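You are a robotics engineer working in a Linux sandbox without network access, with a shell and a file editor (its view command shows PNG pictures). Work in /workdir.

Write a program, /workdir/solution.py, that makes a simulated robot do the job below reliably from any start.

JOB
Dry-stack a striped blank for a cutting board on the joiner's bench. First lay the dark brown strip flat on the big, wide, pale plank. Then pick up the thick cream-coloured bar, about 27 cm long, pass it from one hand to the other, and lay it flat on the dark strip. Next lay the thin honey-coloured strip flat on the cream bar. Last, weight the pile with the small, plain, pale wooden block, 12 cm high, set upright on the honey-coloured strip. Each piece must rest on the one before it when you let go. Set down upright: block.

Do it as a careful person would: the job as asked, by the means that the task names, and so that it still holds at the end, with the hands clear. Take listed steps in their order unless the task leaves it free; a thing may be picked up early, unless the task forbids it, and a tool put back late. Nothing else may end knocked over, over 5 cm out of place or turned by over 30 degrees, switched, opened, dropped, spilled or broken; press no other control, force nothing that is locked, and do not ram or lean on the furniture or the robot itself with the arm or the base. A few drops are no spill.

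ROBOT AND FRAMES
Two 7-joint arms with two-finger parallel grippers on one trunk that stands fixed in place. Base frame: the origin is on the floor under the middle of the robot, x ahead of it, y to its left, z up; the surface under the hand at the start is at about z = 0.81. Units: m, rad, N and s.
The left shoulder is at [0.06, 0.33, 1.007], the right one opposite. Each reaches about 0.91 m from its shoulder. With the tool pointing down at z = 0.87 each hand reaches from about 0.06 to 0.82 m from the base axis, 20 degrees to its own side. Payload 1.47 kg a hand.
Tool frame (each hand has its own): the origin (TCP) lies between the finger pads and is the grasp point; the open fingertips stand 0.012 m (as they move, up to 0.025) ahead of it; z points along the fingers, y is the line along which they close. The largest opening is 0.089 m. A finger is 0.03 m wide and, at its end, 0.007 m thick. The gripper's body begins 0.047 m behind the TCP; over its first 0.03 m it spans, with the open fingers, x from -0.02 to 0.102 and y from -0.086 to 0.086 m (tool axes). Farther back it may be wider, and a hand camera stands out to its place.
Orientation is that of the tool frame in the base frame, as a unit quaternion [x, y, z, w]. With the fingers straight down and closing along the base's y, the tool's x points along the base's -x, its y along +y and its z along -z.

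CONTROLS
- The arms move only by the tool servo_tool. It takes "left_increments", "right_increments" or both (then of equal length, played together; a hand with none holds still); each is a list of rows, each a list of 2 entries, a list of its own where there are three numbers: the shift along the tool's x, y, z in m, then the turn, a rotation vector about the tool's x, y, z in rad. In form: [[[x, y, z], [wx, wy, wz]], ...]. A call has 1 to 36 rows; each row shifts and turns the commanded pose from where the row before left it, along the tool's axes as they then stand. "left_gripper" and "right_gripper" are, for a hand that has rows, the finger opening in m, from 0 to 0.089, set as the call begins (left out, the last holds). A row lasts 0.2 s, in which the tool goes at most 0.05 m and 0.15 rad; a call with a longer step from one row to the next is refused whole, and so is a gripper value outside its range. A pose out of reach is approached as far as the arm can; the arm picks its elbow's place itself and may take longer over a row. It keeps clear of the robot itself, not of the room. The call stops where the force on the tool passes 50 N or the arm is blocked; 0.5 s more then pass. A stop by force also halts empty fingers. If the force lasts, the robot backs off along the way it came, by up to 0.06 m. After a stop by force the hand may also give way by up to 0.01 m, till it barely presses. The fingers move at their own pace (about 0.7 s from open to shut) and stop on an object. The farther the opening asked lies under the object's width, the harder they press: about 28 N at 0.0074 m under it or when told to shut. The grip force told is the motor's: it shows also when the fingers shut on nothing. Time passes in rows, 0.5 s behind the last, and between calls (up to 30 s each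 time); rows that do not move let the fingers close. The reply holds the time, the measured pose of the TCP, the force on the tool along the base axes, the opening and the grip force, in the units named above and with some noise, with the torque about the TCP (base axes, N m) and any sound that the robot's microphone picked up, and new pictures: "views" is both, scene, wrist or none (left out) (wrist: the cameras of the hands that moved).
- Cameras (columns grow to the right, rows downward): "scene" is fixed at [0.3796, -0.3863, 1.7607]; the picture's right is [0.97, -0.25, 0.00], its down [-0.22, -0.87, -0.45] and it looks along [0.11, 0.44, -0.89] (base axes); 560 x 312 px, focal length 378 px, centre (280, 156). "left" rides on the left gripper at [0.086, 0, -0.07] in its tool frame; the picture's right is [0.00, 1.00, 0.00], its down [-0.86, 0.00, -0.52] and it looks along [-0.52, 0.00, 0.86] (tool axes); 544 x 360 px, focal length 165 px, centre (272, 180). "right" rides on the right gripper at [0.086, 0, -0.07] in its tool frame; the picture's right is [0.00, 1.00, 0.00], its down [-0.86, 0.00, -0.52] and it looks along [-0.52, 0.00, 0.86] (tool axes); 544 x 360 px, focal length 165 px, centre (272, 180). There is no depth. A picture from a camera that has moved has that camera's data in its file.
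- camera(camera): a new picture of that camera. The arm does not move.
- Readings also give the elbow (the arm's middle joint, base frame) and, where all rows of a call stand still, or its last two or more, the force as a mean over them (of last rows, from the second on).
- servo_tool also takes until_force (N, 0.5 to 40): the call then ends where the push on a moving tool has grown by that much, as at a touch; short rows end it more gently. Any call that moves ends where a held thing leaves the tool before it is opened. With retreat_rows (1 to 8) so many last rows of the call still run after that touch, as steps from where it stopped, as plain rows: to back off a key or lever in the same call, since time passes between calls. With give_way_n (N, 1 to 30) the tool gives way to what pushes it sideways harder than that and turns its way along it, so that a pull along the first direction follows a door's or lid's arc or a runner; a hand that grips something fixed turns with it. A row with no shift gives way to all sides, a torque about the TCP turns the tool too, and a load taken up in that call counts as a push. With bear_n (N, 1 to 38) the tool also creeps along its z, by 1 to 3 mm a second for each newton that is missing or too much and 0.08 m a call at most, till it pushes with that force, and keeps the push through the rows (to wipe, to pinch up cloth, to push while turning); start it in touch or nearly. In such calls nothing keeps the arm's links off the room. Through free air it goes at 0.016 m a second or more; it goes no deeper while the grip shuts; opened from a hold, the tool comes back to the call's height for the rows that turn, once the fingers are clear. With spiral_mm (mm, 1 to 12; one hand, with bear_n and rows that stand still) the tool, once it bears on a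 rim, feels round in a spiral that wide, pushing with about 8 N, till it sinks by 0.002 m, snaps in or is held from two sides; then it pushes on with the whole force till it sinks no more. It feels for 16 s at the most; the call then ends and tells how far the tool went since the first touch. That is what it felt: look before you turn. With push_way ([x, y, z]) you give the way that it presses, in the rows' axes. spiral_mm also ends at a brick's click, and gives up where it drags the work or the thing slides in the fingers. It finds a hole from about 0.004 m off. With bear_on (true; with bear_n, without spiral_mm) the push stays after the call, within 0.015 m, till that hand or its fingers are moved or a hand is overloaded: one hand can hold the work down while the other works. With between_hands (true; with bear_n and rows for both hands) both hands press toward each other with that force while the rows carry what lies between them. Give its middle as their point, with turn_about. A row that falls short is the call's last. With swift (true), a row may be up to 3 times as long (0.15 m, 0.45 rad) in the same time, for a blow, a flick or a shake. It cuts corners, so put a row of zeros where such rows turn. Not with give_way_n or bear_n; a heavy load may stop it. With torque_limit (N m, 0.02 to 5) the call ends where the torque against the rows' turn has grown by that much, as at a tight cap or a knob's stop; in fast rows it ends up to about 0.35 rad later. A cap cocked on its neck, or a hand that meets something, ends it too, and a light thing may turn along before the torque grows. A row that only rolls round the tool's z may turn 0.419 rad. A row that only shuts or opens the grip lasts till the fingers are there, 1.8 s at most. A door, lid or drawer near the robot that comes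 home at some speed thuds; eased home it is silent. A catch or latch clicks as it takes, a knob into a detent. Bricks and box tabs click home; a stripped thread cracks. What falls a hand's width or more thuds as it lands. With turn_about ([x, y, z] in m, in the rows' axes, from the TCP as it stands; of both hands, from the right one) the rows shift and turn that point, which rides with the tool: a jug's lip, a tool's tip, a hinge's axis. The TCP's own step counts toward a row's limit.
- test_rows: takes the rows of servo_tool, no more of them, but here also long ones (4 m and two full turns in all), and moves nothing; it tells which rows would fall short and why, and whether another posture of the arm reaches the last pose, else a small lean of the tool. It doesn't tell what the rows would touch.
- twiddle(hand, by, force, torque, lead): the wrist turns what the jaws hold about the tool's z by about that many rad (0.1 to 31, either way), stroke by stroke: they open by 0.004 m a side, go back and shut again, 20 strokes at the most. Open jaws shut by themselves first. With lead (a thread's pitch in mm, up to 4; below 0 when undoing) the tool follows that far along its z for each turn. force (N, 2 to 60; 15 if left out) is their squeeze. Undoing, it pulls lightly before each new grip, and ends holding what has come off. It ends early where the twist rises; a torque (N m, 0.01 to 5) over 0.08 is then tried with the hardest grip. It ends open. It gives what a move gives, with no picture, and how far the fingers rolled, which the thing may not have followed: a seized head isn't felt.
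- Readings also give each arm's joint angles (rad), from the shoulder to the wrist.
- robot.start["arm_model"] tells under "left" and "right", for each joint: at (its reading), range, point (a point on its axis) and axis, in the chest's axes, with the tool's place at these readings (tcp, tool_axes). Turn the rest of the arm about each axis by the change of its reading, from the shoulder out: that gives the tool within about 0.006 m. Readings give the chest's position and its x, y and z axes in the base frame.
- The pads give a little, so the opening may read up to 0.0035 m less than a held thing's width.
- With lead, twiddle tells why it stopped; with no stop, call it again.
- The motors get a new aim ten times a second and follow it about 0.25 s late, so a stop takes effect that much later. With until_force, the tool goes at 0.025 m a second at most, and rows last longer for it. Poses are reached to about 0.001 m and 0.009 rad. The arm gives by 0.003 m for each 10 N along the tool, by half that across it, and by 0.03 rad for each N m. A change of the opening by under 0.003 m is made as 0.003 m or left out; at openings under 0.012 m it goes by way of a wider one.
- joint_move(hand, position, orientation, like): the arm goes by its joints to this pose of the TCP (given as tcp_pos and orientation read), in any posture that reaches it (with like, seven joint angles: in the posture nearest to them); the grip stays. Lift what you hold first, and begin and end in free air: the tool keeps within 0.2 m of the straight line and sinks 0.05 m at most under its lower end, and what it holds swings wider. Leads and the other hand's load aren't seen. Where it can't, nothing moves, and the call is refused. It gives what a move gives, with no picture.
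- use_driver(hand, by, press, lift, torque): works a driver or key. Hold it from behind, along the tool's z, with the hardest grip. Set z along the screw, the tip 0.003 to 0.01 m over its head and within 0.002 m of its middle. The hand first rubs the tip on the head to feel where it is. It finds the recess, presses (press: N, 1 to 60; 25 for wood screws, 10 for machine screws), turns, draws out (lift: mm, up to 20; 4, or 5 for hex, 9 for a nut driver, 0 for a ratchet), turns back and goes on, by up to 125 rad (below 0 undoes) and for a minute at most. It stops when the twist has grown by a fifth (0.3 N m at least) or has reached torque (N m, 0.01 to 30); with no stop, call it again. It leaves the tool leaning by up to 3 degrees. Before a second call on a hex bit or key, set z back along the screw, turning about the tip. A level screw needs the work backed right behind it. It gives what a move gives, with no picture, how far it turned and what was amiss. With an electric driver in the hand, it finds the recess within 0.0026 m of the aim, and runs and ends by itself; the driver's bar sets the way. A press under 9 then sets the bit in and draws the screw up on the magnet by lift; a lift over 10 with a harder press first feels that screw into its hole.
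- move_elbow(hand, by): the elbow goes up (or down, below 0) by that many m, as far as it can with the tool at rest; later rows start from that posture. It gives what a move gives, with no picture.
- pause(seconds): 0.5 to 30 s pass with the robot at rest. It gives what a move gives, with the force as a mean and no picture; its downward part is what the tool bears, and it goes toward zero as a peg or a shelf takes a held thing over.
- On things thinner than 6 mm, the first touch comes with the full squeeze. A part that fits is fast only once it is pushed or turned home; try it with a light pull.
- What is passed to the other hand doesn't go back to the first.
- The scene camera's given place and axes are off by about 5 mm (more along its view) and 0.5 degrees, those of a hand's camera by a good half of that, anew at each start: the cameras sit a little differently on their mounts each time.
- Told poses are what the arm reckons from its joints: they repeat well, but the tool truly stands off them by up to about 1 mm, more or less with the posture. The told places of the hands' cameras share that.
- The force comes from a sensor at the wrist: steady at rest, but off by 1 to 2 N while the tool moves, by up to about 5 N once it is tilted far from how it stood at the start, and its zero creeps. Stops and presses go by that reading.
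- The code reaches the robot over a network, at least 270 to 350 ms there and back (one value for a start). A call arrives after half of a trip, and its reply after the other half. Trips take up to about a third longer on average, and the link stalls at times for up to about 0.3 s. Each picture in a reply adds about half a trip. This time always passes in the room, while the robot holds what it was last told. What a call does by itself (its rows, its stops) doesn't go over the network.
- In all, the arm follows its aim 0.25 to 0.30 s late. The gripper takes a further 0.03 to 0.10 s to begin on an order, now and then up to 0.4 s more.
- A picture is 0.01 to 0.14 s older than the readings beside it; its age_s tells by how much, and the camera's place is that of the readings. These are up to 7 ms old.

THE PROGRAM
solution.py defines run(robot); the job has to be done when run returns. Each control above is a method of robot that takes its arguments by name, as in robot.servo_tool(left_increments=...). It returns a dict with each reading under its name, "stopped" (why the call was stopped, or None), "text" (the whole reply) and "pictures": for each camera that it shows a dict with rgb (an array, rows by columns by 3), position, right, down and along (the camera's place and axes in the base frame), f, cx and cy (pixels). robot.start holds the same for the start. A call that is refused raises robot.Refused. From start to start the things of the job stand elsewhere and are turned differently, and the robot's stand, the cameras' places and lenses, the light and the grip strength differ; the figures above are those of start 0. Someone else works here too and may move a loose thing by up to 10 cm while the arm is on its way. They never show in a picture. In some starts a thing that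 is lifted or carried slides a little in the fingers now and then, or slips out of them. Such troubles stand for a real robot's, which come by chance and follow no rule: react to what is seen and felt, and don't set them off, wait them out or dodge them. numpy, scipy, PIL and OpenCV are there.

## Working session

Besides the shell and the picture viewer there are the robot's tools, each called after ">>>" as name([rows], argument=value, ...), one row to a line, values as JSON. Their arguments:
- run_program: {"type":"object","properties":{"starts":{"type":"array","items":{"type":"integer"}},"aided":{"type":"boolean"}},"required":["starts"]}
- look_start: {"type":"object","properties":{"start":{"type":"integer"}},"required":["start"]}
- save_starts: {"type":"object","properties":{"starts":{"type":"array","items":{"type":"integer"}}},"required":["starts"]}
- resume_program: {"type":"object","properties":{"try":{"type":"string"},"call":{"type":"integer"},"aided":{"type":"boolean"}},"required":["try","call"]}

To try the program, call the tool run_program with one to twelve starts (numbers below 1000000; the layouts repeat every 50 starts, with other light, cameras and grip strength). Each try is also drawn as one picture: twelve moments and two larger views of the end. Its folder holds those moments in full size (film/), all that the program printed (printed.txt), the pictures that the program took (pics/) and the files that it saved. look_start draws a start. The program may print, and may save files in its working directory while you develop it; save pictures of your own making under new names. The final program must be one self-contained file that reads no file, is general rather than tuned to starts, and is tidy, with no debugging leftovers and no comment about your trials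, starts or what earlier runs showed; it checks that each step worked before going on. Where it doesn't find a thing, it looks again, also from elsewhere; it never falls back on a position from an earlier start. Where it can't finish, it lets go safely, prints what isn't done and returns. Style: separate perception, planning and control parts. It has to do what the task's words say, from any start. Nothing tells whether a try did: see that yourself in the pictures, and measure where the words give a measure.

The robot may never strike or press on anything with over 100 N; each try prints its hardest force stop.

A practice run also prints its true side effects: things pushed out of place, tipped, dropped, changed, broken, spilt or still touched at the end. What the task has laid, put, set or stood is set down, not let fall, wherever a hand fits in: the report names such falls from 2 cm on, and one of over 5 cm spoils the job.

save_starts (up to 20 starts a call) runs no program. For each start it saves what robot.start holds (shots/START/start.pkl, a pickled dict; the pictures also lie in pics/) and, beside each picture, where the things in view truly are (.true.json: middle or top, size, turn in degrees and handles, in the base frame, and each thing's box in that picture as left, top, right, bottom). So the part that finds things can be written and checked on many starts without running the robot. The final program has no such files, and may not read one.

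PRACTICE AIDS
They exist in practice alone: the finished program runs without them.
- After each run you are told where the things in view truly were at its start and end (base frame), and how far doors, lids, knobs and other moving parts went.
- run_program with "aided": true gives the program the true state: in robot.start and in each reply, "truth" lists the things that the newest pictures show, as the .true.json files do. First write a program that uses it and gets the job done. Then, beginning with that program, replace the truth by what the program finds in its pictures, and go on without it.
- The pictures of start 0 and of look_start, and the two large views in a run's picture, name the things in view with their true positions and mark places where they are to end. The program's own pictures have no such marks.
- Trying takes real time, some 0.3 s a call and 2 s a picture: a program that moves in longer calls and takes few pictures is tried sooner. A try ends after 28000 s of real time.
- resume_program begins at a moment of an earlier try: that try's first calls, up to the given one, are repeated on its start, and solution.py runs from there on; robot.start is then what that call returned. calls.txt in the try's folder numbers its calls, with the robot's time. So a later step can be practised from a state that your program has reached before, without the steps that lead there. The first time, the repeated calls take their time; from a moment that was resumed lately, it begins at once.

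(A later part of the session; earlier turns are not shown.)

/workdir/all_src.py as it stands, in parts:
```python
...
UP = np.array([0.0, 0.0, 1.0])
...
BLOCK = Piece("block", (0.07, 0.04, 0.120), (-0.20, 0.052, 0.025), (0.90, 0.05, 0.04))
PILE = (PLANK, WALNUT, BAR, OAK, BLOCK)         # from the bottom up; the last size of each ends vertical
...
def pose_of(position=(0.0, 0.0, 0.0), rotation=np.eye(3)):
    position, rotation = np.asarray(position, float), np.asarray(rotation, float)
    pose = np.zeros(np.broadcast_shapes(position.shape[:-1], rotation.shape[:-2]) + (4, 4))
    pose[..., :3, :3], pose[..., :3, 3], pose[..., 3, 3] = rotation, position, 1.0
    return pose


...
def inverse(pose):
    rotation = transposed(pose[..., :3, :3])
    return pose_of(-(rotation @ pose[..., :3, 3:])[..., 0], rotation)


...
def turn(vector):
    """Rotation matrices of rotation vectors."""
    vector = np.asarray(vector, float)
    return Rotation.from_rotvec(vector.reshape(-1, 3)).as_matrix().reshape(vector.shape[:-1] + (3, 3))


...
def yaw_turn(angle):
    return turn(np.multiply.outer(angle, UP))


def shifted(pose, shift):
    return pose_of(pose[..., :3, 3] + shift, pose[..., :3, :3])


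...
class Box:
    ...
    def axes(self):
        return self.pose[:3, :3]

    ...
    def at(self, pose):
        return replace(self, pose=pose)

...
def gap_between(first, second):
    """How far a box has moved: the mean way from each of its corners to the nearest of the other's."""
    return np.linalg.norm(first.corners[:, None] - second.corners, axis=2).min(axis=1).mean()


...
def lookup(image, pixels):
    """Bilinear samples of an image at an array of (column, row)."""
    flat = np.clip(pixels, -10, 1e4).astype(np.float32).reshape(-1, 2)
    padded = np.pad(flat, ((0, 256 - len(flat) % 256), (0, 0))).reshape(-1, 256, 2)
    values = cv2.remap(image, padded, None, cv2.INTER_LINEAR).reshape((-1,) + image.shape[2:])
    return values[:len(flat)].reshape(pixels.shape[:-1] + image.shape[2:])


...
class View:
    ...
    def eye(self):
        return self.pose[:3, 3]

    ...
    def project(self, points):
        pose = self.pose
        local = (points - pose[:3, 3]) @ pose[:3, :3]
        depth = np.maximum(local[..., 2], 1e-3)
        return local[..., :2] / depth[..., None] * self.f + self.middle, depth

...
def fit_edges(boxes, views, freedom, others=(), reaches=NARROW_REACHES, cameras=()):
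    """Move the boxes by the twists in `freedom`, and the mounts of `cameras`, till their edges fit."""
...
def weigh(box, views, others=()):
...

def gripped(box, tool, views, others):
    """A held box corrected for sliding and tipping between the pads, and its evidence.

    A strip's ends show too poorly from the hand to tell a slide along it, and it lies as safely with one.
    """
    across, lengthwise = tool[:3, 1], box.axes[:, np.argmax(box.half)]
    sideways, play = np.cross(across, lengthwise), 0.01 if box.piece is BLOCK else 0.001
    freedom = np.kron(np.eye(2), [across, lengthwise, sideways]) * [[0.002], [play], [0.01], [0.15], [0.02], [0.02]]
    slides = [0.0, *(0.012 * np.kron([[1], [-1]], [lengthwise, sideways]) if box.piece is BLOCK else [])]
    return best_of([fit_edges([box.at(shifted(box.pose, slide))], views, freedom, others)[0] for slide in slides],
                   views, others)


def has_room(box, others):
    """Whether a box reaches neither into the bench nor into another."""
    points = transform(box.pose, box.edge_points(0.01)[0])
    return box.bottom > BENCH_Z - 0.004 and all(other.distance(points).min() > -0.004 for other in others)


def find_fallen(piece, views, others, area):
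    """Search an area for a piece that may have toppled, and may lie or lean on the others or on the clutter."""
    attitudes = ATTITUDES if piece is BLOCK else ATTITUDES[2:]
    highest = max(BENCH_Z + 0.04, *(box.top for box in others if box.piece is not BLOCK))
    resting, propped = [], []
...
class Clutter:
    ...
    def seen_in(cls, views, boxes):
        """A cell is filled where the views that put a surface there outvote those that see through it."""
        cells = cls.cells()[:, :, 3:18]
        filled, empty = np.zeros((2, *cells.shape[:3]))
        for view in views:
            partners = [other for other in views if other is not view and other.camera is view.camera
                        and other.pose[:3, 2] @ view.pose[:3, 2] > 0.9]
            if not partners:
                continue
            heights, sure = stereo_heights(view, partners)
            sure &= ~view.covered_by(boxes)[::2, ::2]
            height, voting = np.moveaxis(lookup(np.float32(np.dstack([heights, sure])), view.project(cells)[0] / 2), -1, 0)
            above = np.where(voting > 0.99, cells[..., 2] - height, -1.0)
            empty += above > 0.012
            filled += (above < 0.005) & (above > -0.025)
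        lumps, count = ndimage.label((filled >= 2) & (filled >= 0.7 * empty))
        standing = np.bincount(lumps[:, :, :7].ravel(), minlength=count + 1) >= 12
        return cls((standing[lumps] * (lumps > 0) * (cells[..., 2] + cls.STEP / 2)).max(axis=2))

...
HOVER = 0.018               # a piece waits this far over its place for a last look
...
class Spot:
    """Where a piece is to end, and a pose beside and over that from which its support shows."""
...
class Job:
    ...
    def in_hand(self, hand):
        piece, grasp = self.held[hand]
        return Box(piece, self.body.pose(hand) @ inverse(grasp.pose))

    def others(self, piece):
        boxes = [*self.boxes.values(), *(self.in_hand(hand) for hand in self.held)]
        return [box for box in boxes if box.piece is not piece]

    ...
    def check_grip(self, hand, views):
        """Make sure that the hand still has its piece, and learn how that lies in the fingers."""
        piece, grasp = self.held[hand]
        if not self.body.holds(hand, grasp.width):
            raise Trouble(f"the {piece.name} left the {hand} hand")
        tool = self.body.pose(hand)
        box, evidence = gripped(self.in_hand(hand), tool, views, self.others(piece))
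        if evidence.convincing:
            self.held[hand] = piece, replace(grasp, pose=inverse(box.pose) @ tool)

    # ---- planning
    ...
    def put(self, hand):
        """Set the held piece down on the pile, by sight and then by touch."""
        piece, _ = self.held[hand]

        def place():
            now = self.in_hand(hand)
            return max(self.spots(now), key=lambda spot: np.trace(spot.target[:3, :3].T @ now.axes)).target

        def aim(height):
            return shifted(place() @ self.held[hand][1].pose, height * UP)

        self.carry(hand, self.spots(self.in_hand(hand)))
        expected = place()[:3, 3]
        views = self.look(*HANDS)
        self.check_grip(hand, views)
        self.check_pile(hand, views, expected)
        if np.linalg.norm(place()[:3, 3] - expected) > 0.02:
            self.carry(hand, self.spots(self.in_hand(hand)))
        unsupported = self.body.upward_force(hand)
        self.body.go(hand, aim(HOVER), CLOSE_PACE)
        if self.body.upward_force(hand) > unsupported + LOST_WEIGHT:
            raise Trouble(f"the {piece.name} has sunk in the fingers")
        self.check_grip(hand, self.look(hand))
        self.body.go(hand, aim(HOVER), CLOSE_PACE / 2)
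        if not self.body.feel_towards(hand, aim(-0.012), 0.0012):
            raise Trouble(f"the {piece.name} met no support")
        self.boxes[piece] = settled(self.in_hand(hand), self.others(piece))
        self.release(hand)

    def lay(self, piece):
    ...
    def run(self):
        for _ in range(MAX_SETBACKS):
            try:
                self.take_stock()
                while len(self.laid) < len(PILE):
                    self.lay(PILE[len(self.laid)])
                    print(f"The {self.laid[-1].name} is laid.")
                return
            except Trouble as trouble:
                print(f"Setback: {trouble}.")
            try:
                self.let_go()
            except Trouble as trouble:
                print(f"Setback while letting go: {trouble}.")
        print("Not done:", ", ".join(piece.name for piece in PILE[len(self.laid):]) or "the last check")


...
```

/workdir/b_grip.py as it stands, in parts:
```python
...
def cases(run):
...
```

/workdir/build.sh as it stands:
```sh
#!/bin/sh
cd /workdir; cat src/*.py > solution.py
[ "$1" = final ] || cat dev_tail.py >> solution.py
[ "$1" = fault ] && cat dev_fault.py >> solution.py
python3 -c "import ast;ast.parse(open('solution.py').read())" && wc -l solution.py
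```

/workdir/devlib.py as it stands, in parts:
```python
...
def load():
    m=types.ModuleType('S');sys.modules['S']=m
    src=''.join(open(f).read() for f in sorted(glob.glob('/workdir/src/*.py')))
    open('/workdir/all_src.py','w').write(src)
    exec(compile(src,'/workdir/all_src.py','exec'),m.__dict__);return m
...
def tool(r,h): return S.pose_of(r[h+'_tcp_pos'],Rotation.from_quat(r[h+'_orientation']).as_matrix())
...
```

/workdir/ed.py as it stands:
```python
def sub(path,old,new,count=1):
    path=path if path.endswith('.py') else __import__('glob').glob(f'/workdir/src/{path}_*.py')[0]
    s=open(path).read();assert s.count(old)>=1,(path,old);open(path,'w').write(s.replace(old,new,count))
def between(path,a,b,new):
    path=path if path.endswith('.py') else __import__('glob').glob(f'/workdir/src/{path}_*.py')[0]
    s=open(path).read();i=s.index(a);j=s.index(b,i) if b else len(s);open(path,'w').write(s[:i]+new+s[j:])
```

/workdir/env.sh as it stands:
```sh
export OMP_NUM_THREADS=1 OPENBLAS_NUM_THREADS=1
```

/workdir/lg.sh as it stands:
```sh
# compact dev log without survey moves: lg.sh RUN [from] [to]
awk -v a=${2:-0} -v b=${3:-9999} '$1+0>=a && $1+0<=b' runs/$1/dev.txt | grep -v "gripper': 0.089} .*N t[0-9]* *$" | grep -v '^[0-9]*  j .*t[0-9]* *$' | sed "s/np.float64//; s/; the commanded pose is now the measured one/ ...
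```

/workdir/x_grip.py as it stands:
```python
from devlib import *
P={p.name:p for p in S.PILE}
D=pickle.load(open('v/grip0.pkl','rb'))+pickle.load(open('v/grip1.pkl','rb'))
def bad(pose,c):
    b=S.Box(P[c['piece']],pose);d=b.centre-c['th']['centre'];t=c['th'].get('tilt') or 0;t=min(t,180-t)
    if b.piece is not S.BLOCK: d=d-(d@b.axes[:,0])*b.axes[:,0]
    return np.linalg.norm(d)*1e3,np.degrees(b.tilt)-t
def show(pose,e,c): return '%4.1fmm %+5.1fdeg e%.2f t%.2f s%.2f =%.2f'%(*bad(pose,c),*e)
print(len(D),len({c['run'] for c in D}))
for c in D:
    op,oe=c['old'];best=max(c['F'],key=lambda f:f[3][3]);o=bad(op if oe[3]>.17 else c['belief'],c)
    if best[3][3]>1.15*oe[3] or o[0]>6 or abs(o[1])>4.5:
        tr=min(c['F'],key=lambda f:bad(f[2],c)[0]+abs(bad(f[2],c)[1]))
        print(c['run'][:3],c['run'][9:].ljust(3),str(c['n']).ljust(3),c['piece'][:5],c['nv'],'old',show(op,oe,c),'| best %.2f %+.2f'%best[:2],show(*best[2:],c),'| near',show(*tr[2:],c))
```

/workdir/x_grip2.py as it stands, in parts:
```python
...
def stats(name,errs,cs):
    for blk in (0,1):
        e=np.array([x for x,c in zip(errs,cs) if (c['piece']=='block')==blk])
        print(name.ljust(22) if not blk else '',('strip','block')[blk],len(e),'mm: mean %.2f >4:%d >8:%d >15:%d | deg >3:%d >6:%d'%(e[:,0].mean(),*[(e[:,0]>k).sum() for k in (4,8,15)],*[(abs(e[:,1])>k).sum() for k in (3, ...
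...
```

```bash
cd /workdir && cat > x_grip3.py <<'E'
exec(open('x_grip2.py').read().split("def rule")[0])
def rule(c,lam,thr,tips):
    ok=np.array([c['piece']!='block' or abs(f[1])<=tips for f in c['F']])
    m=c['E']-lam*c['G']-9*~ok;k=m.argmax()
    return (c['bad'][k] if c['E'][k]>thr else bad(c['belief'],c)),k
for thr in (.25,.3,.35):
  for lam in (2,3,4,5,7):
    stats(f'thr{thr} lam{lam}',[rule(c,lam,thr,0)[0] for c in D],D)
for c in D:
    b,k=rule(c,4,.3,0)
    if c['piece']=='block' and (b[0]>5 or abs(b[1])>4) or c['E'][k]<.36:
        f=c['F'][k];tr=min(c['F'],key=lambda f:bad(f[2],c)[0]+abs(bad(f[2],c)[1]))
        print(c['run'][:3],c['run'][9:].ljust(3),str(c['n']).ljust(3),c['piece'][:5],c['nv'],'belief %.1f %.1f'%bad(c['belief'],c),'| best %.2f %+.2f'%f[:2],show(*f[2:],c),'| near',show(*tr[2:],c))
E
. ./env.sh; python3 x_grip3.py; sh lg.sh 013_start11 338 352
```

```text
belief                 strip 528 mm: mean 1.93 >4:70 >8:10 >15:1 | deg >3:22 >6:5   block 147 mm: mean 4.24 >4:31 >8:19 >15:4 | deg >3:12 >6:2
old                    strip 528 mm: mean 1.61 >4:32 >8:9 >15:1 | deg >3:10 >6:5   block 147 mm: mean 4.07 >4:22 >8:14 >15:4 | deg >3:7 >6:3
thr0.25 lam2           strip 528 mm: mean 1.27 >4:10 >8:1 >15:0 | deg >3:5 >6:2   block 147 mm: mean 3.44 >4:17 >8:7 >15:4 | deg >3:9 >6:2
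thr0.25 lam3           strip 528 mm: mean 1.28 >4:11 >8:1 >15:0 | deg >3:5 >6:2   block 147 mm: mean 3.43 >4:17 >8:7 >15:4 | deg >3:9 >6:2
thr0.25 lam4           strip 528 mm: mean 1.28 >4:11 >8:1 >15:0 | deg >3:4 >6:1   block 147 mm: mean 3.47 >4:18 >8:8 >15:4 | deg >3:9 >6:2
thr0.25 lam5           strip 528 mm: mean 1.28 >4:11 >8:1 >15:0 | deg >3:4 >6:1   block 147 mm: mean 3.51 >4:18 >8:9 >15:4 | deg >3:9 >6:2
thr0.25 lam7           strip 528 mm: mean 1.27 >4:11 >8:1 >15:0 | deg >3:4 >6:1   block 147 mm: mean 3.66 >4:20 >8:11 >15:5 | deg >3:9 >6:2
thr0.3 lam2            strip 528 mm: mean 1.27 >4:10 >8:1 >15:0 | deg >3:5 >6:2   block 147 mm: mean 3.48 >4:17 >8:7 >15:4 | deg >3:9 >6:2
thr0.3 lam3            strip 528 mm: mean 1.28 >4:11 >8:1 >15:0 | deg >3:5 >6:2   block 147 mm: mean 3.47 >4:17 >8:7 >15:4 | deg >3:9 >6:2
thr0.3 lam4            strip 528 mm: mean 1.28 >4:11 >8:1 >15:0 | deg >3:4 >6:1   block 147 mm: mean 3.51 >4:18 >8:8 >15:4 | deg >3:9 >6:2
thr0.3 lam5            strip 528 mm: mean 1.28 >4:11 >8:1 >15:0 | deg >3:4 >6:1   block 147 mm: mean 3.55 >4:18 >8:9 >15:4 | deg >3:9 >6:2
thr0.3 lam7            strip 528 mm: mean 1.27 >4:11 >8:1 >15:0 | deg >3:4 >6:1   block 147 mm: mean 3.70 >4:20 >8:11 >15:5 | deg >3:9 >6:2
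thr0.35 lam2           strip 528 mm: mean 1.27 >4:10 >8:1 >15:0 | deg >3:5 >6:2   block 147 mm: mean 3.55 >4:17 >8:7 >15:4 | deg >3:9 >6:2
thr0.35 lam3           strip 528 mm: mean 1.28 >4:11 >8:1 >15:0 | deg >3:5 >6:2   block 147 mm: mean 3.54 >4:17 >8:7 >15:4 | deg >3:9 >6:2
thr0.35 lam4           strip 528 mm: mean 1.28 >4:11 >8:1 >15:0 | deg >3:4 >6:1   block 147 mm: mean 3.58 >4:18 >8:8 >15:4 | deg >3:9 >6:2
thr0.35 lam5           strip 528 mm: mean 1.27 >4:11 >8:1 >15:0 | deg >3:4 >6:1   block 147 mm: mean 3.62 >4:18 >8:9 >15:4 | deg >3:9 >6:2
thr0.35 lam7           strip 528 mm: mean 1.26 >4:11 >8:1 >15:0 | deg >3:4 >6:1   block 147 mm: mean 3.78 >4:20 >8:11 >15:5 | deg >3:9 >6:2
015 16  63  cream 1 belief 0.4 0.4 | best 0.01 +0.00  0.5mm  +0.6deg e0.34 t0.58 s0.73 =0.30 | near  0.3mm  +0.5deg e0.33 t0.59 s0.73 =0.29
015 16  69  cream 2 belief 1.4 0.5 | best 0.01 +0.00  1.1mm  +0.5deg e0.33 t0.70 s0.80 =0.33 | near  0.5mm  +0.5deg e0.31 t0.70 s0.81 =0.30
018 202 123 cream 1 belief 0.6 -0.0 | best 0.00 +0.00  2.1mm  -0.3deg e0.35 t0.81 s0.47 =0.34 | near  1.4mm  +0.1deg e0.35 t0.81 s0.47 =0.34
018 212 160 block 1 belief 0.9 0.2 | best 0.00 +0.00  1.4mm  +0.2deg e0.33 t0.17 s0.30 =0.12 | near  1.4mm  +0.2deg e0.33 t0.17 s0.30 =0.12
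013 11  347 block 1 belief 72.0 -20.5 | best 0.01 +0.00 67.7mm -20.5deg e0.25 t0.50 s0.00 =0.10 | near 33.0mm  -3.3deg e0.10 t0.50 s0.33 =0.07
015 23  85  cream 1 belief 0.6 -0.5 | best 0.00 +0.00  1.3mm  -0.6deg e0.34 t0.82 s0.47 =0.33 | near  1.3mm  +0.1deg e0.31 t0.81 s0.47 =0.30
016 109 217 block 1 belief 5.7 -3.7 | best 0.00 +0.00  5.5mm  -3.7deg e0.64 t0.62 s0.30 =0.47 | near  2.3mm  -0.7deg e0.62 t0.59 s0.30 =0.45
016 39  85  cream 1 belief 1.4 -0.3 | best 0.00 +0.00  1.7mm  -0.4deg e0.31 t0.80 s0.47 =0.31 | near  0.2mm  +0.1deg e0.31 t0.81 s0.47 =0.30
017 122 127 cream 1 belief 1.3 0.5 | best 0.00 +0.00  0.5mm  +0.2deg e0.35 t0.82 s0.47 =0.35 | near  0.5mm  +0.2deg e0.35 t0.82 s0.47 =0.35
017 160 293 block 1 belief 11.5 0.2 | best 0.01 +0.00 15.9mm  +0.2deg e0.36 t0.70 s0.33 =0.30 | near  6.5mm  +4.8deg e0.47 t0.68 s0.33 =0.38
017 35  217 block 1 belief 11.2 -1.3 | best 0.00 +0.00 11.2mm  -1.3deg e0.42 t0.68 s0.07 =0.24 | near  2.6mm  -0.6deg e0.45 t0.62 s0.35 =0.36
017 35  220 block 2 belief 13.3 -1.0 | best 0.00 +0.00 11.7mm  -0.6deg e0.29 t0.95 s0.67 =0.29 | near  6.0mm  +3.7deg e0.51 t0.95 s0.67 =0.51
017 35  228 block 1 belief 12.5 1.1 | best 0.00 +0.00  6.2mm  +1.2deg e0.44 t0.94 s0.73 =0.44 | near  5.1mm  +1.6deg e0.44 t0.94 s0.67 =0.44
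018 208 258 block 2 belief 51.0 -2.8 | best 0.02 +0.00 43.5mm  -2.7deg e0.37 t0.42 s0.53 =0.26 | near  7.1mm  +1.7deg e0.38 t0.26 s0.50 =0.21
018 208 260 block 1 belief 53.1 -18.3 | best 0.01 +0.00 42.3mm -17.9deg e0.31 t0.52 s0.53 =0.25 | near 22.1mm  -1.4deg e0.13 t0.29 s0.60 =0.08
018 208 311 block 1 belief 8.9 -0.4 | best 0.00 +0.00  8.8mm  -0.0deg e0.46 t0.50 s0.07 =0.21 | near  1.3mm  +0.1deg e0.51 t0.24 s0.07 =0.15
018 208 314 block 2 belief 9.6 -2.9 | best 0.01 +0.00  5.4mm  -2.6deg e0.52 t0.07 s0.07 =0.11 | near  1.1mm  +0.8deg e0.63 t0.17 s0.07 =0.17
018 208 316 block 1 belief 8.4 -3.6 | best 0.00 +0.00  5.8mm  -3.2deg e0.49 t0.09 s0.07 =0.11 | near  1.8mm  -0.1deg e0.36 t0.07 s0.07 =0.07
018 213 217 block 2 belief 12.6 -3.8 | best 0.00 +0.00 12.6mm  -3.3deg e0.50 t0.50 s0.03 =0.21 | near  1.2mm  +0.4deg e0.57 t0.26 s0.03 =0.17
338 . r 3 [0.561 0.05 0.88 ] F [ 0.3 0.6 -0.1] op 0.0777 0N t829 
339 . r 15 {'until_force': 5.0} [0.562 0.078 0.839] F [ 0.3 0.4 -0.4] op 0.0777 0N t833 
340 . r 1 {g: 0.05500000000000001} [0.562 0.078 0.839] F [ 0.7 1.1 -0.4] op 0.0700 28N t834 
341 . r 7 [0.563 0.078 0.864] F [ 0.4 0.4 -2.8] op 0.0700 28N t837 
342 check_grip right err(1.2 -1.6 1.9 | -66.0) tilt 88.6/90 e0.60 t0.83 s0.39 =0.54 [0.1s]
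342 plan_put 0.4 [0.2s]
343 . r 26 [0.48 0.176 0.97 ] F [ 0.4 0.3 -2.8] op 0.0700 28N t844 
345 check_grip right err(-0.8 0.2 1.5 | 0.3) tilt 0.5/1 e0.60 t0.50 s0.00 =0.24 [0.2s]
345 relocate plank 2v moved 1.1 err(0.0 0.3 0.0 | -0.0) e0.70 t0.94 s0.62 =0.70 [1.9s]
345 nudged plank moved 0.8 err(0.0 -0.2 0.0 | -0.0) e0.69 t0.94 s0.62 =0.69 [0.0s]
345 relocate honey strip 2v moved 0.9 err(-0.8 0.4 0.0 | -0.3) e0.67 t0.50 s0.30 =0.43 [0.7s]
345 nudged honey strip moved 0.9 err(-0.8 0.4 0.0 | -0.2) e0.67 t0.50 s0.30 =0.43 [0.0s]
346 TRUTH cream bar [0.407, 0.181, 0.855] 89.0 -> [0.397, 0.181, 0.855] 88.0 0
346 . r 9 [0.4 0.179 0.958] F [ 1.1 0.9 -0.3] op 0.0700 28N t850 
347 check_grip right err(-20.8 4.0 49.2 | 0.7) tilt 8.7/21 e0.23 t0.50 s0.47 =0.18 [0.1s]
348 TRUTH dark strip [0.406, 0.18, 0.837] -91.0 -> [0.391, 0.18, 0.837] -92.0 0
348 TRUTH cream bar [0.397, 0.181, 0.855] 88.0 -> [0.379, 0.181, 0.855] 88.0 0
348 . r 9 [0.394 0.177 0.975] F [ 2.4 0.7 -2.8] op 0.0700 28N t854 
349 . r 27 {'until_force': 5.0} [0.392 0.177 0.962] F [ 1. -0.1 -0.2] op 0.0700 28N t858 stopped in row 17 (right hand): TOUCH; the commanded pose now lies on the row's line, as far along as
350 TRUTH block [0.423, 0.175, 0.893] 179.0 -> [0.438, 0.175, 0.89] 178.0 1
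350 . r 1 {g: 0.07800000000000001} [0.392 0.177 0.962] F [ 0.5 0.5 -0.4] op 0.0777 0N t859 
351 . r 13 [0.306 0.18 1.046] F [ 0.3 0.5 -0.3] op 0.0777 0N t863 
```

```bash
cd /workdir && python3 - <<'E'
from ed import *
between('25','def gripped(','def has_room','''def gripped(box, tool, views, others):
    """A held box corrected for sliding and tipping between the pads, if the pictures show it.

    Its top may be hidden by the hand, so it is judged by its edges alone, and the least slip is the likeliest.
    A strip's ends show too poorly from the hand to tell a slide along it, and it lies as safely with one.
    """
    def merit(candidate):
        return weigh(candidate, views, others).edges - 4 * gap_between(candidate, box)

    across, lengthwise, pivot = tool[:3, 1], box.axes[:, np.argmax(box.half)], tool[:3, 3]
    if box.piece is BLOCK:
        play, slips = (0.01, 0.05), product(0.012 * np.arange(-1, 5), (-0.012, 0.0, 0.012), [0.0])
    else:
        play, slips = (0.001, 0.15), product((0.0, 0.008, 0.016), [0.0], 0.08 * np.arange(-3, 4))
    freedom = (np.kron(np.eye(2), [across, lengthwise, np.cross(across, lengthwise)])
               * np.array([[0.002, play[0], 0.01, play[1], 0.02, 0.02]]).T)
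    poses = [pose_of(pivot - sink * UP + creep * np.cross(across, UP), turn(tip * across)) @ shifted(box.pose, -pivot)
             for sink, creep, tip in slips]
    best = max((fit_edges([box.at(pose)], views, freedom, others)[0] for pose in poses), key=merit)
    return best if merit(best) > 0.2 else box


''')
sub('50','''        box, evidence = gripped(self.in_hand(hand), tool, views, self.others(piece))
        if evidence.convincing:
            self.held[hand] = piece, replace(grasp, pose=inverse(box.pose) @ tool)
''','''        box = gripped(self.in_hand(hand), tool, views, self.others(piece))
        self.held[hand] = piece, replace(grasp, pose=inverse(box.pose) @ tool)
''')
E
cat > b_grip3.py <<'E'
from b_grip import *
import time
out=[]
for run in sys.argv[2:]:
    for n,h,box,t,vs,oth,th,txt in cases(run):
        if th is None or np.linalg.norm(box.centre-th['centre'])>.08: continue
        t0=time.time();b=S.gripped(box,t,vs,oth)
        out.append(dict(run=run,n=n,piece=box.piece.name,belief=box.pose,th=th,new=b.pose,e=S.weigh(b,vs,oth).edges,dt=time.time()-t0))
    pickle.dump(out,open(f'v/gripn{sys.argv[1]}.pkl','wb'))
E
cat > x_grip4.py <<'E'
exec(open('x_grip2.py').read().split("def rule")[0])
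N=pickle.load(open('v/gripn0.pkl','rb'))+pickle.load(open('v/gripn1.pkl','rb'))
stats('new',[bad(c['new'],c) for c in N],N);print('dt',np.mean([c['dt'] for c in N]))
for c in N:
    b=bad(c['new'],c)
    if b[0]>5.5 or abs(b[1])>4: print(c['run'],c['n'],c['piece'],'belief %.1f %.1f'%bad(c['belief'],c),'new %.1f %.1f'%b,'e%.2f'%c['e'])
E
. ./env.sh; R=$(ls runs | grep -E '^01[5-8]|013_start11'); A=$(echo "$R" | awk 'NR%2==0'); B=$(echo "$R" | awk 'NR%2==1'); time (timeout 560 python3 b_grip3.py 0 $A & timeout 560 python3 b_grip3.py 1 $B; wait) 2>&1 | tail; python3 x_grip4.py
```

```text
belief                 strip 528 mm: mean 1.93 >4:70 >8:10 >15:1 | deg >3:22 >6:5   block 147 mm: mean 4.24 >4:31 >8:19 >15:4 | deg >3:12 >6:2
old                    strip 528 mm: mean 1.61 >4:32 >8:9 >15:1 | deg >3:10 >6:5   block 147 mm: mean 4.07 >4:22 >8:14 >15:4 | deg >3:7 >6:3
new                    strip 528 mm: mean 1.30 >4:11 >8:2 >15:0 | deg >3:5 >6:2   block 147 mm: mean 3.16 >4:11 >8:4 >15:3 | deg >3:4 >6:2
dt 0.511369301478068
016_start103 328 cream bar belief 6.2 0.5 new 9.9 1.5 e0.64
016_start103 331 cream bar belief 6.9 0.0 new 5.6 0.6 e0.73
016_start17 73 cream bar belief 5.1 -0.5 new 7.2 0.1 e0.37
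016_start35 87 dark strip belief 6.2 0.6 new 8.1 1.1 e0.65
016_start37 349 block belief 2.0 0.2 new 5.9 1.3 e0.56
017_start153 303 block belief 11.6 -0.8 new 7.8 1.2 e0.57
018_start202 145 honey strip belief 0.7 -0.6 new 6.2 1.1 e0.58
013_start11 347 block belief 72.0 -20.5 new 26.4 -20.5 e0.42
015_start23 85 cream bar belief 0.6 -0.5 new 2.5 7.9 e0.38
016_start39 83 cream bar belief 1.2 0.1 new 6.0 0.8 e0.53
016_start39 85 cream bar belief 1.4 -0.3 new 1.5 5.7 e0.37
017_start35 217 block belief 11.2 -1.3 new 11.1 -1.2 e0.42
018_start201 255 cream bar belief 0.4 -7.0 new 0.4 -6.9 e0.60
018_start201 258 cream bar belief 2.4 -4.7 new 0.3 -4.3 e0.65
018_start208 258 block belief 51.0 -2.8 new 54.7 -2.8 e0.49
018_start208 260 block belief 53.1 -18.3 new 62.2 -18.4 e0.54
real	4m15.802s
user	7m46.828s
sys	0m14.822s
```

```bash
cd /workdir && python3 - <<'E'
from ed import *
sub('25','''        return weigh(candidate, views, others).edges - 4 * gap_between(candidate, box)
''','''        return weigh(candidate, views, others).edges - 4 * np.linalg.norm(candidate.corners - box.corners, axis=1).mean()
''')
E
. ./env.sh; R=$(ls runs | grep -E '^01[5-8]|013_start11'); A=$(echo "$R" | awk 'NR%2==0'); B=$(echo "$R" | awk 'NR%2==1'); time (timeout 560 python3 b_grip3.py 0 $A & timeout 560 python3 b_grip3.py 1 $B; wait) 2>&1 | tail; python3 x_grip4.py
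```

```text
belief                 strip 528 mm: mean 1.93 >4:70 >8:10 >15:1 | deg >3:22 >6:5   block 147 mm: mean 4.24 >4:31 >8:19 >15:4 | deg >3:12 >6:2
old                    strip 528 mm: mean 1.61 >4:32 >8:9 >15:1 | deg >3:10 >6:5   block 147 mm: mean 4.07 >4:22 >8:14 >15:4 | deg >3:7 >6:3
new                    strip 528 mm: mean 1.30 >4:10 >8:2 >15:0 | deg >3:3 >6:1   block 147 mm: mean 3.16 >4:11 >8:4 >15:3 | deg >3:4 >6:2
dt 0.44863164442556874
016_start103 328 cream bar belief 6.2 0.5 new 9.9 1.5 e0.64
016_start103 331 cream bar belief 6.9 0.0 new 5.6 0.6 e0.73
016_start17 73 cream bar belief 5.1 -0.5 new 7.2 0.1 e0.37
016_start35 87 dark strip belief 6.2 0.6 new 8.1 1.1 e0.65
016_start37 349 block belief 2.0 0.2 new 5.9 1.3 e0.56
017_start153 303 block belief 11.6 -0.8 new 7.8 1.2 e0.57
013_start11 347 block belief 72.0 -20.5 new 26.4 -20.5 e0.42
016_start39 83 cream bar belief 1.2 0.1 new 6.0 0.8 e0.53
017_start35 217 block belief 11.2 -1.3 new 11.1 -1.2 e0.42
018_start201 255 cream bar belief 0.4 -7.0 new 0.4 -6.9 e0.60
018_start201 258 cream bar belief 2.4 -4.7 new 0.3 -4.3 e0.65
018_start208 258 block belief 51.0 -2.8 new 54.7 -2.8 e0.49
018_start208 260 block belief 53.1 -18.3 new 62.2 -18.4 e0.54
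real	3m41.577s
user	6m54.805s
sys	0m10.976s
```

```bash
cd /workdir && sh lg.sh 018_start211 135 185; sh lg.sh 018_start212 105 150
```

```text
139 relocate plank 4v moved 0.3 err(-0.1 0.6 0.0 | 0.1) e0.71 t0.90 s0.88 =0.71 [0.3s]
139 relocate honey strip 4v moved 0.3 err(0.1 0.1 0.0 | 0.2) e0.57 t0.82 s1.00 =0.57 [0.2s]
140 . r 9 [0.402 0.181 0.991] F [ 0.1 0.1 -2.5] op 0.0700 28N t329 
141 check_grip right err(3.8 0.1 -0.9 | 0.4) tilt 0.6/4 e0.73 t0.40 s0.50 =0.51 [0.1s]
142 . r 3 [0.402 0.18 0.99 ] F [ 0. 0.1 -2.5] op 0.0700 28N t331 
143 . r 28 {'until_force': 5.0} [0.402 0.181 0.972] F [ 0.1 0.2 -1.1] op 0.0700 28N t336 stopped in row 21 (right hand): TOUCH; the commanded pose now lies on the row's line, as far along as
145 . r 13 [0.327 0.182 1.066] F [-0.1 0.4 0.3] op 0.0884 0N t341 
150 relocate plank 3v moved 0.5 err(-0.5 0.3 0.0 | 0.0) e0.70 t0.87 s0.91 =0.70 [0.2s]
150 relocate block 3v moved 3.1 err(9.9 -0.1 0.0 | 0.6) e0.29 t0.73 s1.00 =0.29 [0.4s]
150 ## Setback: the block is not seen to rest as it should.
182 relocate plank 12v moved 0.3 err(-0.2 0.3 0.0 | 0.0) e0.65 t0.74 s1.00 =0.65 [0.8s]
182 relocate block 12v moved 9.9 err(0.1 1.4 0.0 | -0.3) e0.51 t0.95 s1.00 =0.51 [1.2s]
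182 cpu 70
105 . r 18 [0.487 0.25 0.927] F [-0.4 -0.1 -1.2] op 0.0499 26N t251 
107 check_grip right err(0.4 0.1 1.2 | 0.0) tilt 1.5/1 e0.54 t0.10 s0.36 =0.18 [0.0s]
107 nudge cream bar moved 1.1 err(1.4 0.5 0.0 | 0.7) e0.49 t0.57 s0.39 =0.38 [0.0s]
108 . r 9 [0.409 0.249 0.913] F [-0.1 -0.2 -1.3] op 0.0499 26N t255 
109 check_grip right err(0.0 0.3 -1.2 | -0.5) tilt 1.1/0 e0.70 t0.09 s0.38 =0.24 [0.0s]
110 . r 3 [0.408 0.251 0.915] F [-0.2 -0.3 -1.3] op 0.0499 26N t257 
111 . r 28 {'until_force': 5.0} [0.408 0.25 0.896] F [-0.2 0.1 0.5] op 0.0499 26N t262 stopped in row 21 (right hand): TOUCH; the commanded pose now lies on the row's line, as far along as t
112 . r 1 {g: 0.084} [0.408 0.25 0.896] F [-0.4 -0.3 -0.1] op 0.0842 0N t264 
113 . r 8 [0.408 0.216 0.946] F [-0.1 -0.4 -0.1] op 0.0842 0N t266 
118 relocate plank 3v moved 1.4 err(0.2 0.5 0.0 | 0.2) e0.74 t0.68 s0.62 =0.73 [0.2s]
118 relocate honey strip 3v moved 0.4 err(0.5 0.4 0.0 | -0.3) e0.66 t0.11 s0.76 =0.27 [0.5s]
118 ## Setback: the honey strip is not seen to rest as it should.
150 relocate plank 12v moved 0.8 err(-0.3 -0.1 0.0 | 0.2) e0.67 t0.73 s1.00 =0.67 [0.7s]
150 relocate block 12v moved 0.1 err(-0.2 0.3 0.0 | 0.4) e0.51 t0.58 s1.00 =0.45 [0.5s]
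150 relocate honey strip 12v moved 1.0 err(-0.4 0.6 0.0 | -0.2) e0.57 t0.55 s1.00 =0.48 [0.5s]
150 plan_pick block left 1.3 w40+34 off-7 lean30 camT [0.8s]
150 plan_pick block right 1.3 None [0.3s]
```

```bash
cd /workdir && python3 - <<'E'
from ed import *
sub('25','''        return weigh(candidate, views, others).edges - 4 * np.linalg.norm(candidate.corners - box.corners, axis=1).mean()
''','''        slip = np.linalg.norm(candidate.corners - box.corners, axis=1).mean()
        return weigh(candidate, views, others).edges - 4 * slip
''')
sub('50','''        if np.linalg.norm(place()[:3, 3] - expected) > 0.02:
            self.carry''','''        too_low = self.in_hand(hand).bottom < self.boxes[self.laid[-1]].top + HOVER
        if too_low or np.linalg.norm(place()[:3, 3] - expected) > 0.02:
            self.carry''')
sub('50','''                    self.lay(PILE[len(self.laid)])
                    print(f"The {self.laid[-1].name} is laid.")
                return
''','''                    piece = PILE[len(self.laid)]
                    print(f"Laying the {piece.name}.")
                    self.lay(piece)
                print("The blank is stacked and weighted.")
                return
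''')
sub('25','''            height, voting = np.moveaxis(lookup(np.float32(np.dstack([heights, sure])), view.project(cells)[0] / 2), -1, 0)
''','''            readings = lookup(np.float32(np.dstack([heights, sure])), view.project(cells)[0] / 2)
            height, voting = np.moveaxis(readings, -1, 0)
''')
E
awk 'length>120{print FILENAME": "FNR": "length": "$0}' src/*.py; grep -n "gripped" *.py | grep -v -E "^(solution|all_src)"; cat dry.sh; cat dev_fault.py
```

```text
src/30_planning.py: 232: 121:     return [Spot(target, shifted(target, 0.03 * UP), 0.0) for target in pose_of(place, yaw_turn(turns) @ box.level_axes)]
b_grip.py:1:"""All logged grip checks: belief from the nearest snapshot; compare gripped() variants."""
b_grip.py:28:            b,e=S.gripped(box,t,vs,oth)
b_grip2.py:8:        b0,e0=S.gripped(box,t,vs,oth)
b_grip3.py:7:        t0=time.time();b=S.gripped(box,t,vs,oth)
e1.py:26:between('25','def nudged(','def gripped(','''def nudge(box, views, others):
. ./env.sh; n=$#; h=$(( (n+1)/2 )); A=$(echo "$@" | cut -d' ' -f1-$h); B=$(echo "$@" | cut -d' ' -f$((h+1))-)
python3 sim.py $A > s1.txt 2>&1 &  python3 sim.py $B > s2.txt 2>&1; wait; cat s1.txt s2.txt

# ---- fault injection (development only): let go of pieces part way through their carry
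def _inject():
    old=Job.carry;st={}
    def carry(j,hand,spots,offer=False):
        if not st:
            rng=np.random.default_rng(int(abs(np.sum(j.body.robot.start['left_joint angles']))*1e6));st['rng']=rng
            st['todo']=[(BLOCK,False),[(WALNUT,False),(BAR,True),(BAR,False),(OAK,False)][rng.integers(4)]]
        piece,grasp=j.held[hand];rng=st['rng']
        if (piece,offer) not in st['todo']: return old(j,hand,spots,offer)
        st['todo'].remove((piece,offer))
        plan=plan_put(j.rehearsal(hand),hand,j.room(hand),piece,grasp,j.spots(j.in_hand(hand)),offer)
        k=max(2,int(len(plan.path)*rng.uniform(.2,1.1)));j.body.follow(hand,plan.path[:k],CARRY_PACE)
        if piece is BLOCK and j.body.pose(hand)[0,3]<j.front+.3:
            a=rng.uniform(0,6.3);j.body.go(hand,twisted(j.body.pose(hand),np.array([0,0,.012,.35*np.cos(a),.35*np.sin(a),0])),CARRY_PACE)
        j.body.set_fingers(hand,WIDE_OPEN);_log.say('FAULT',piece.name,np.round(j.in_hand(hand).centre,3))
        raise Trouble('injected slip')
    Job.carry=carry
_inject()
MAX_SETBACKS=10
```

```bash
cd /workdir && python3 - <<'E'
from ed import *
sub('30','''    return [Spot(target, shifted(target, 0.03 * UP), 0.0) for target in pose_of(place, yaw_turn(turns) @ box.level_axes)]
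''','''    targets = pose_of(place, yaw_turn(turns) @ box.level_axes)
    return [Spot(target, shifted(target, 0.03 * UP), 0.0) for target in targets]
''')
E
./build.sh
```

```text
1842 solution.py
```

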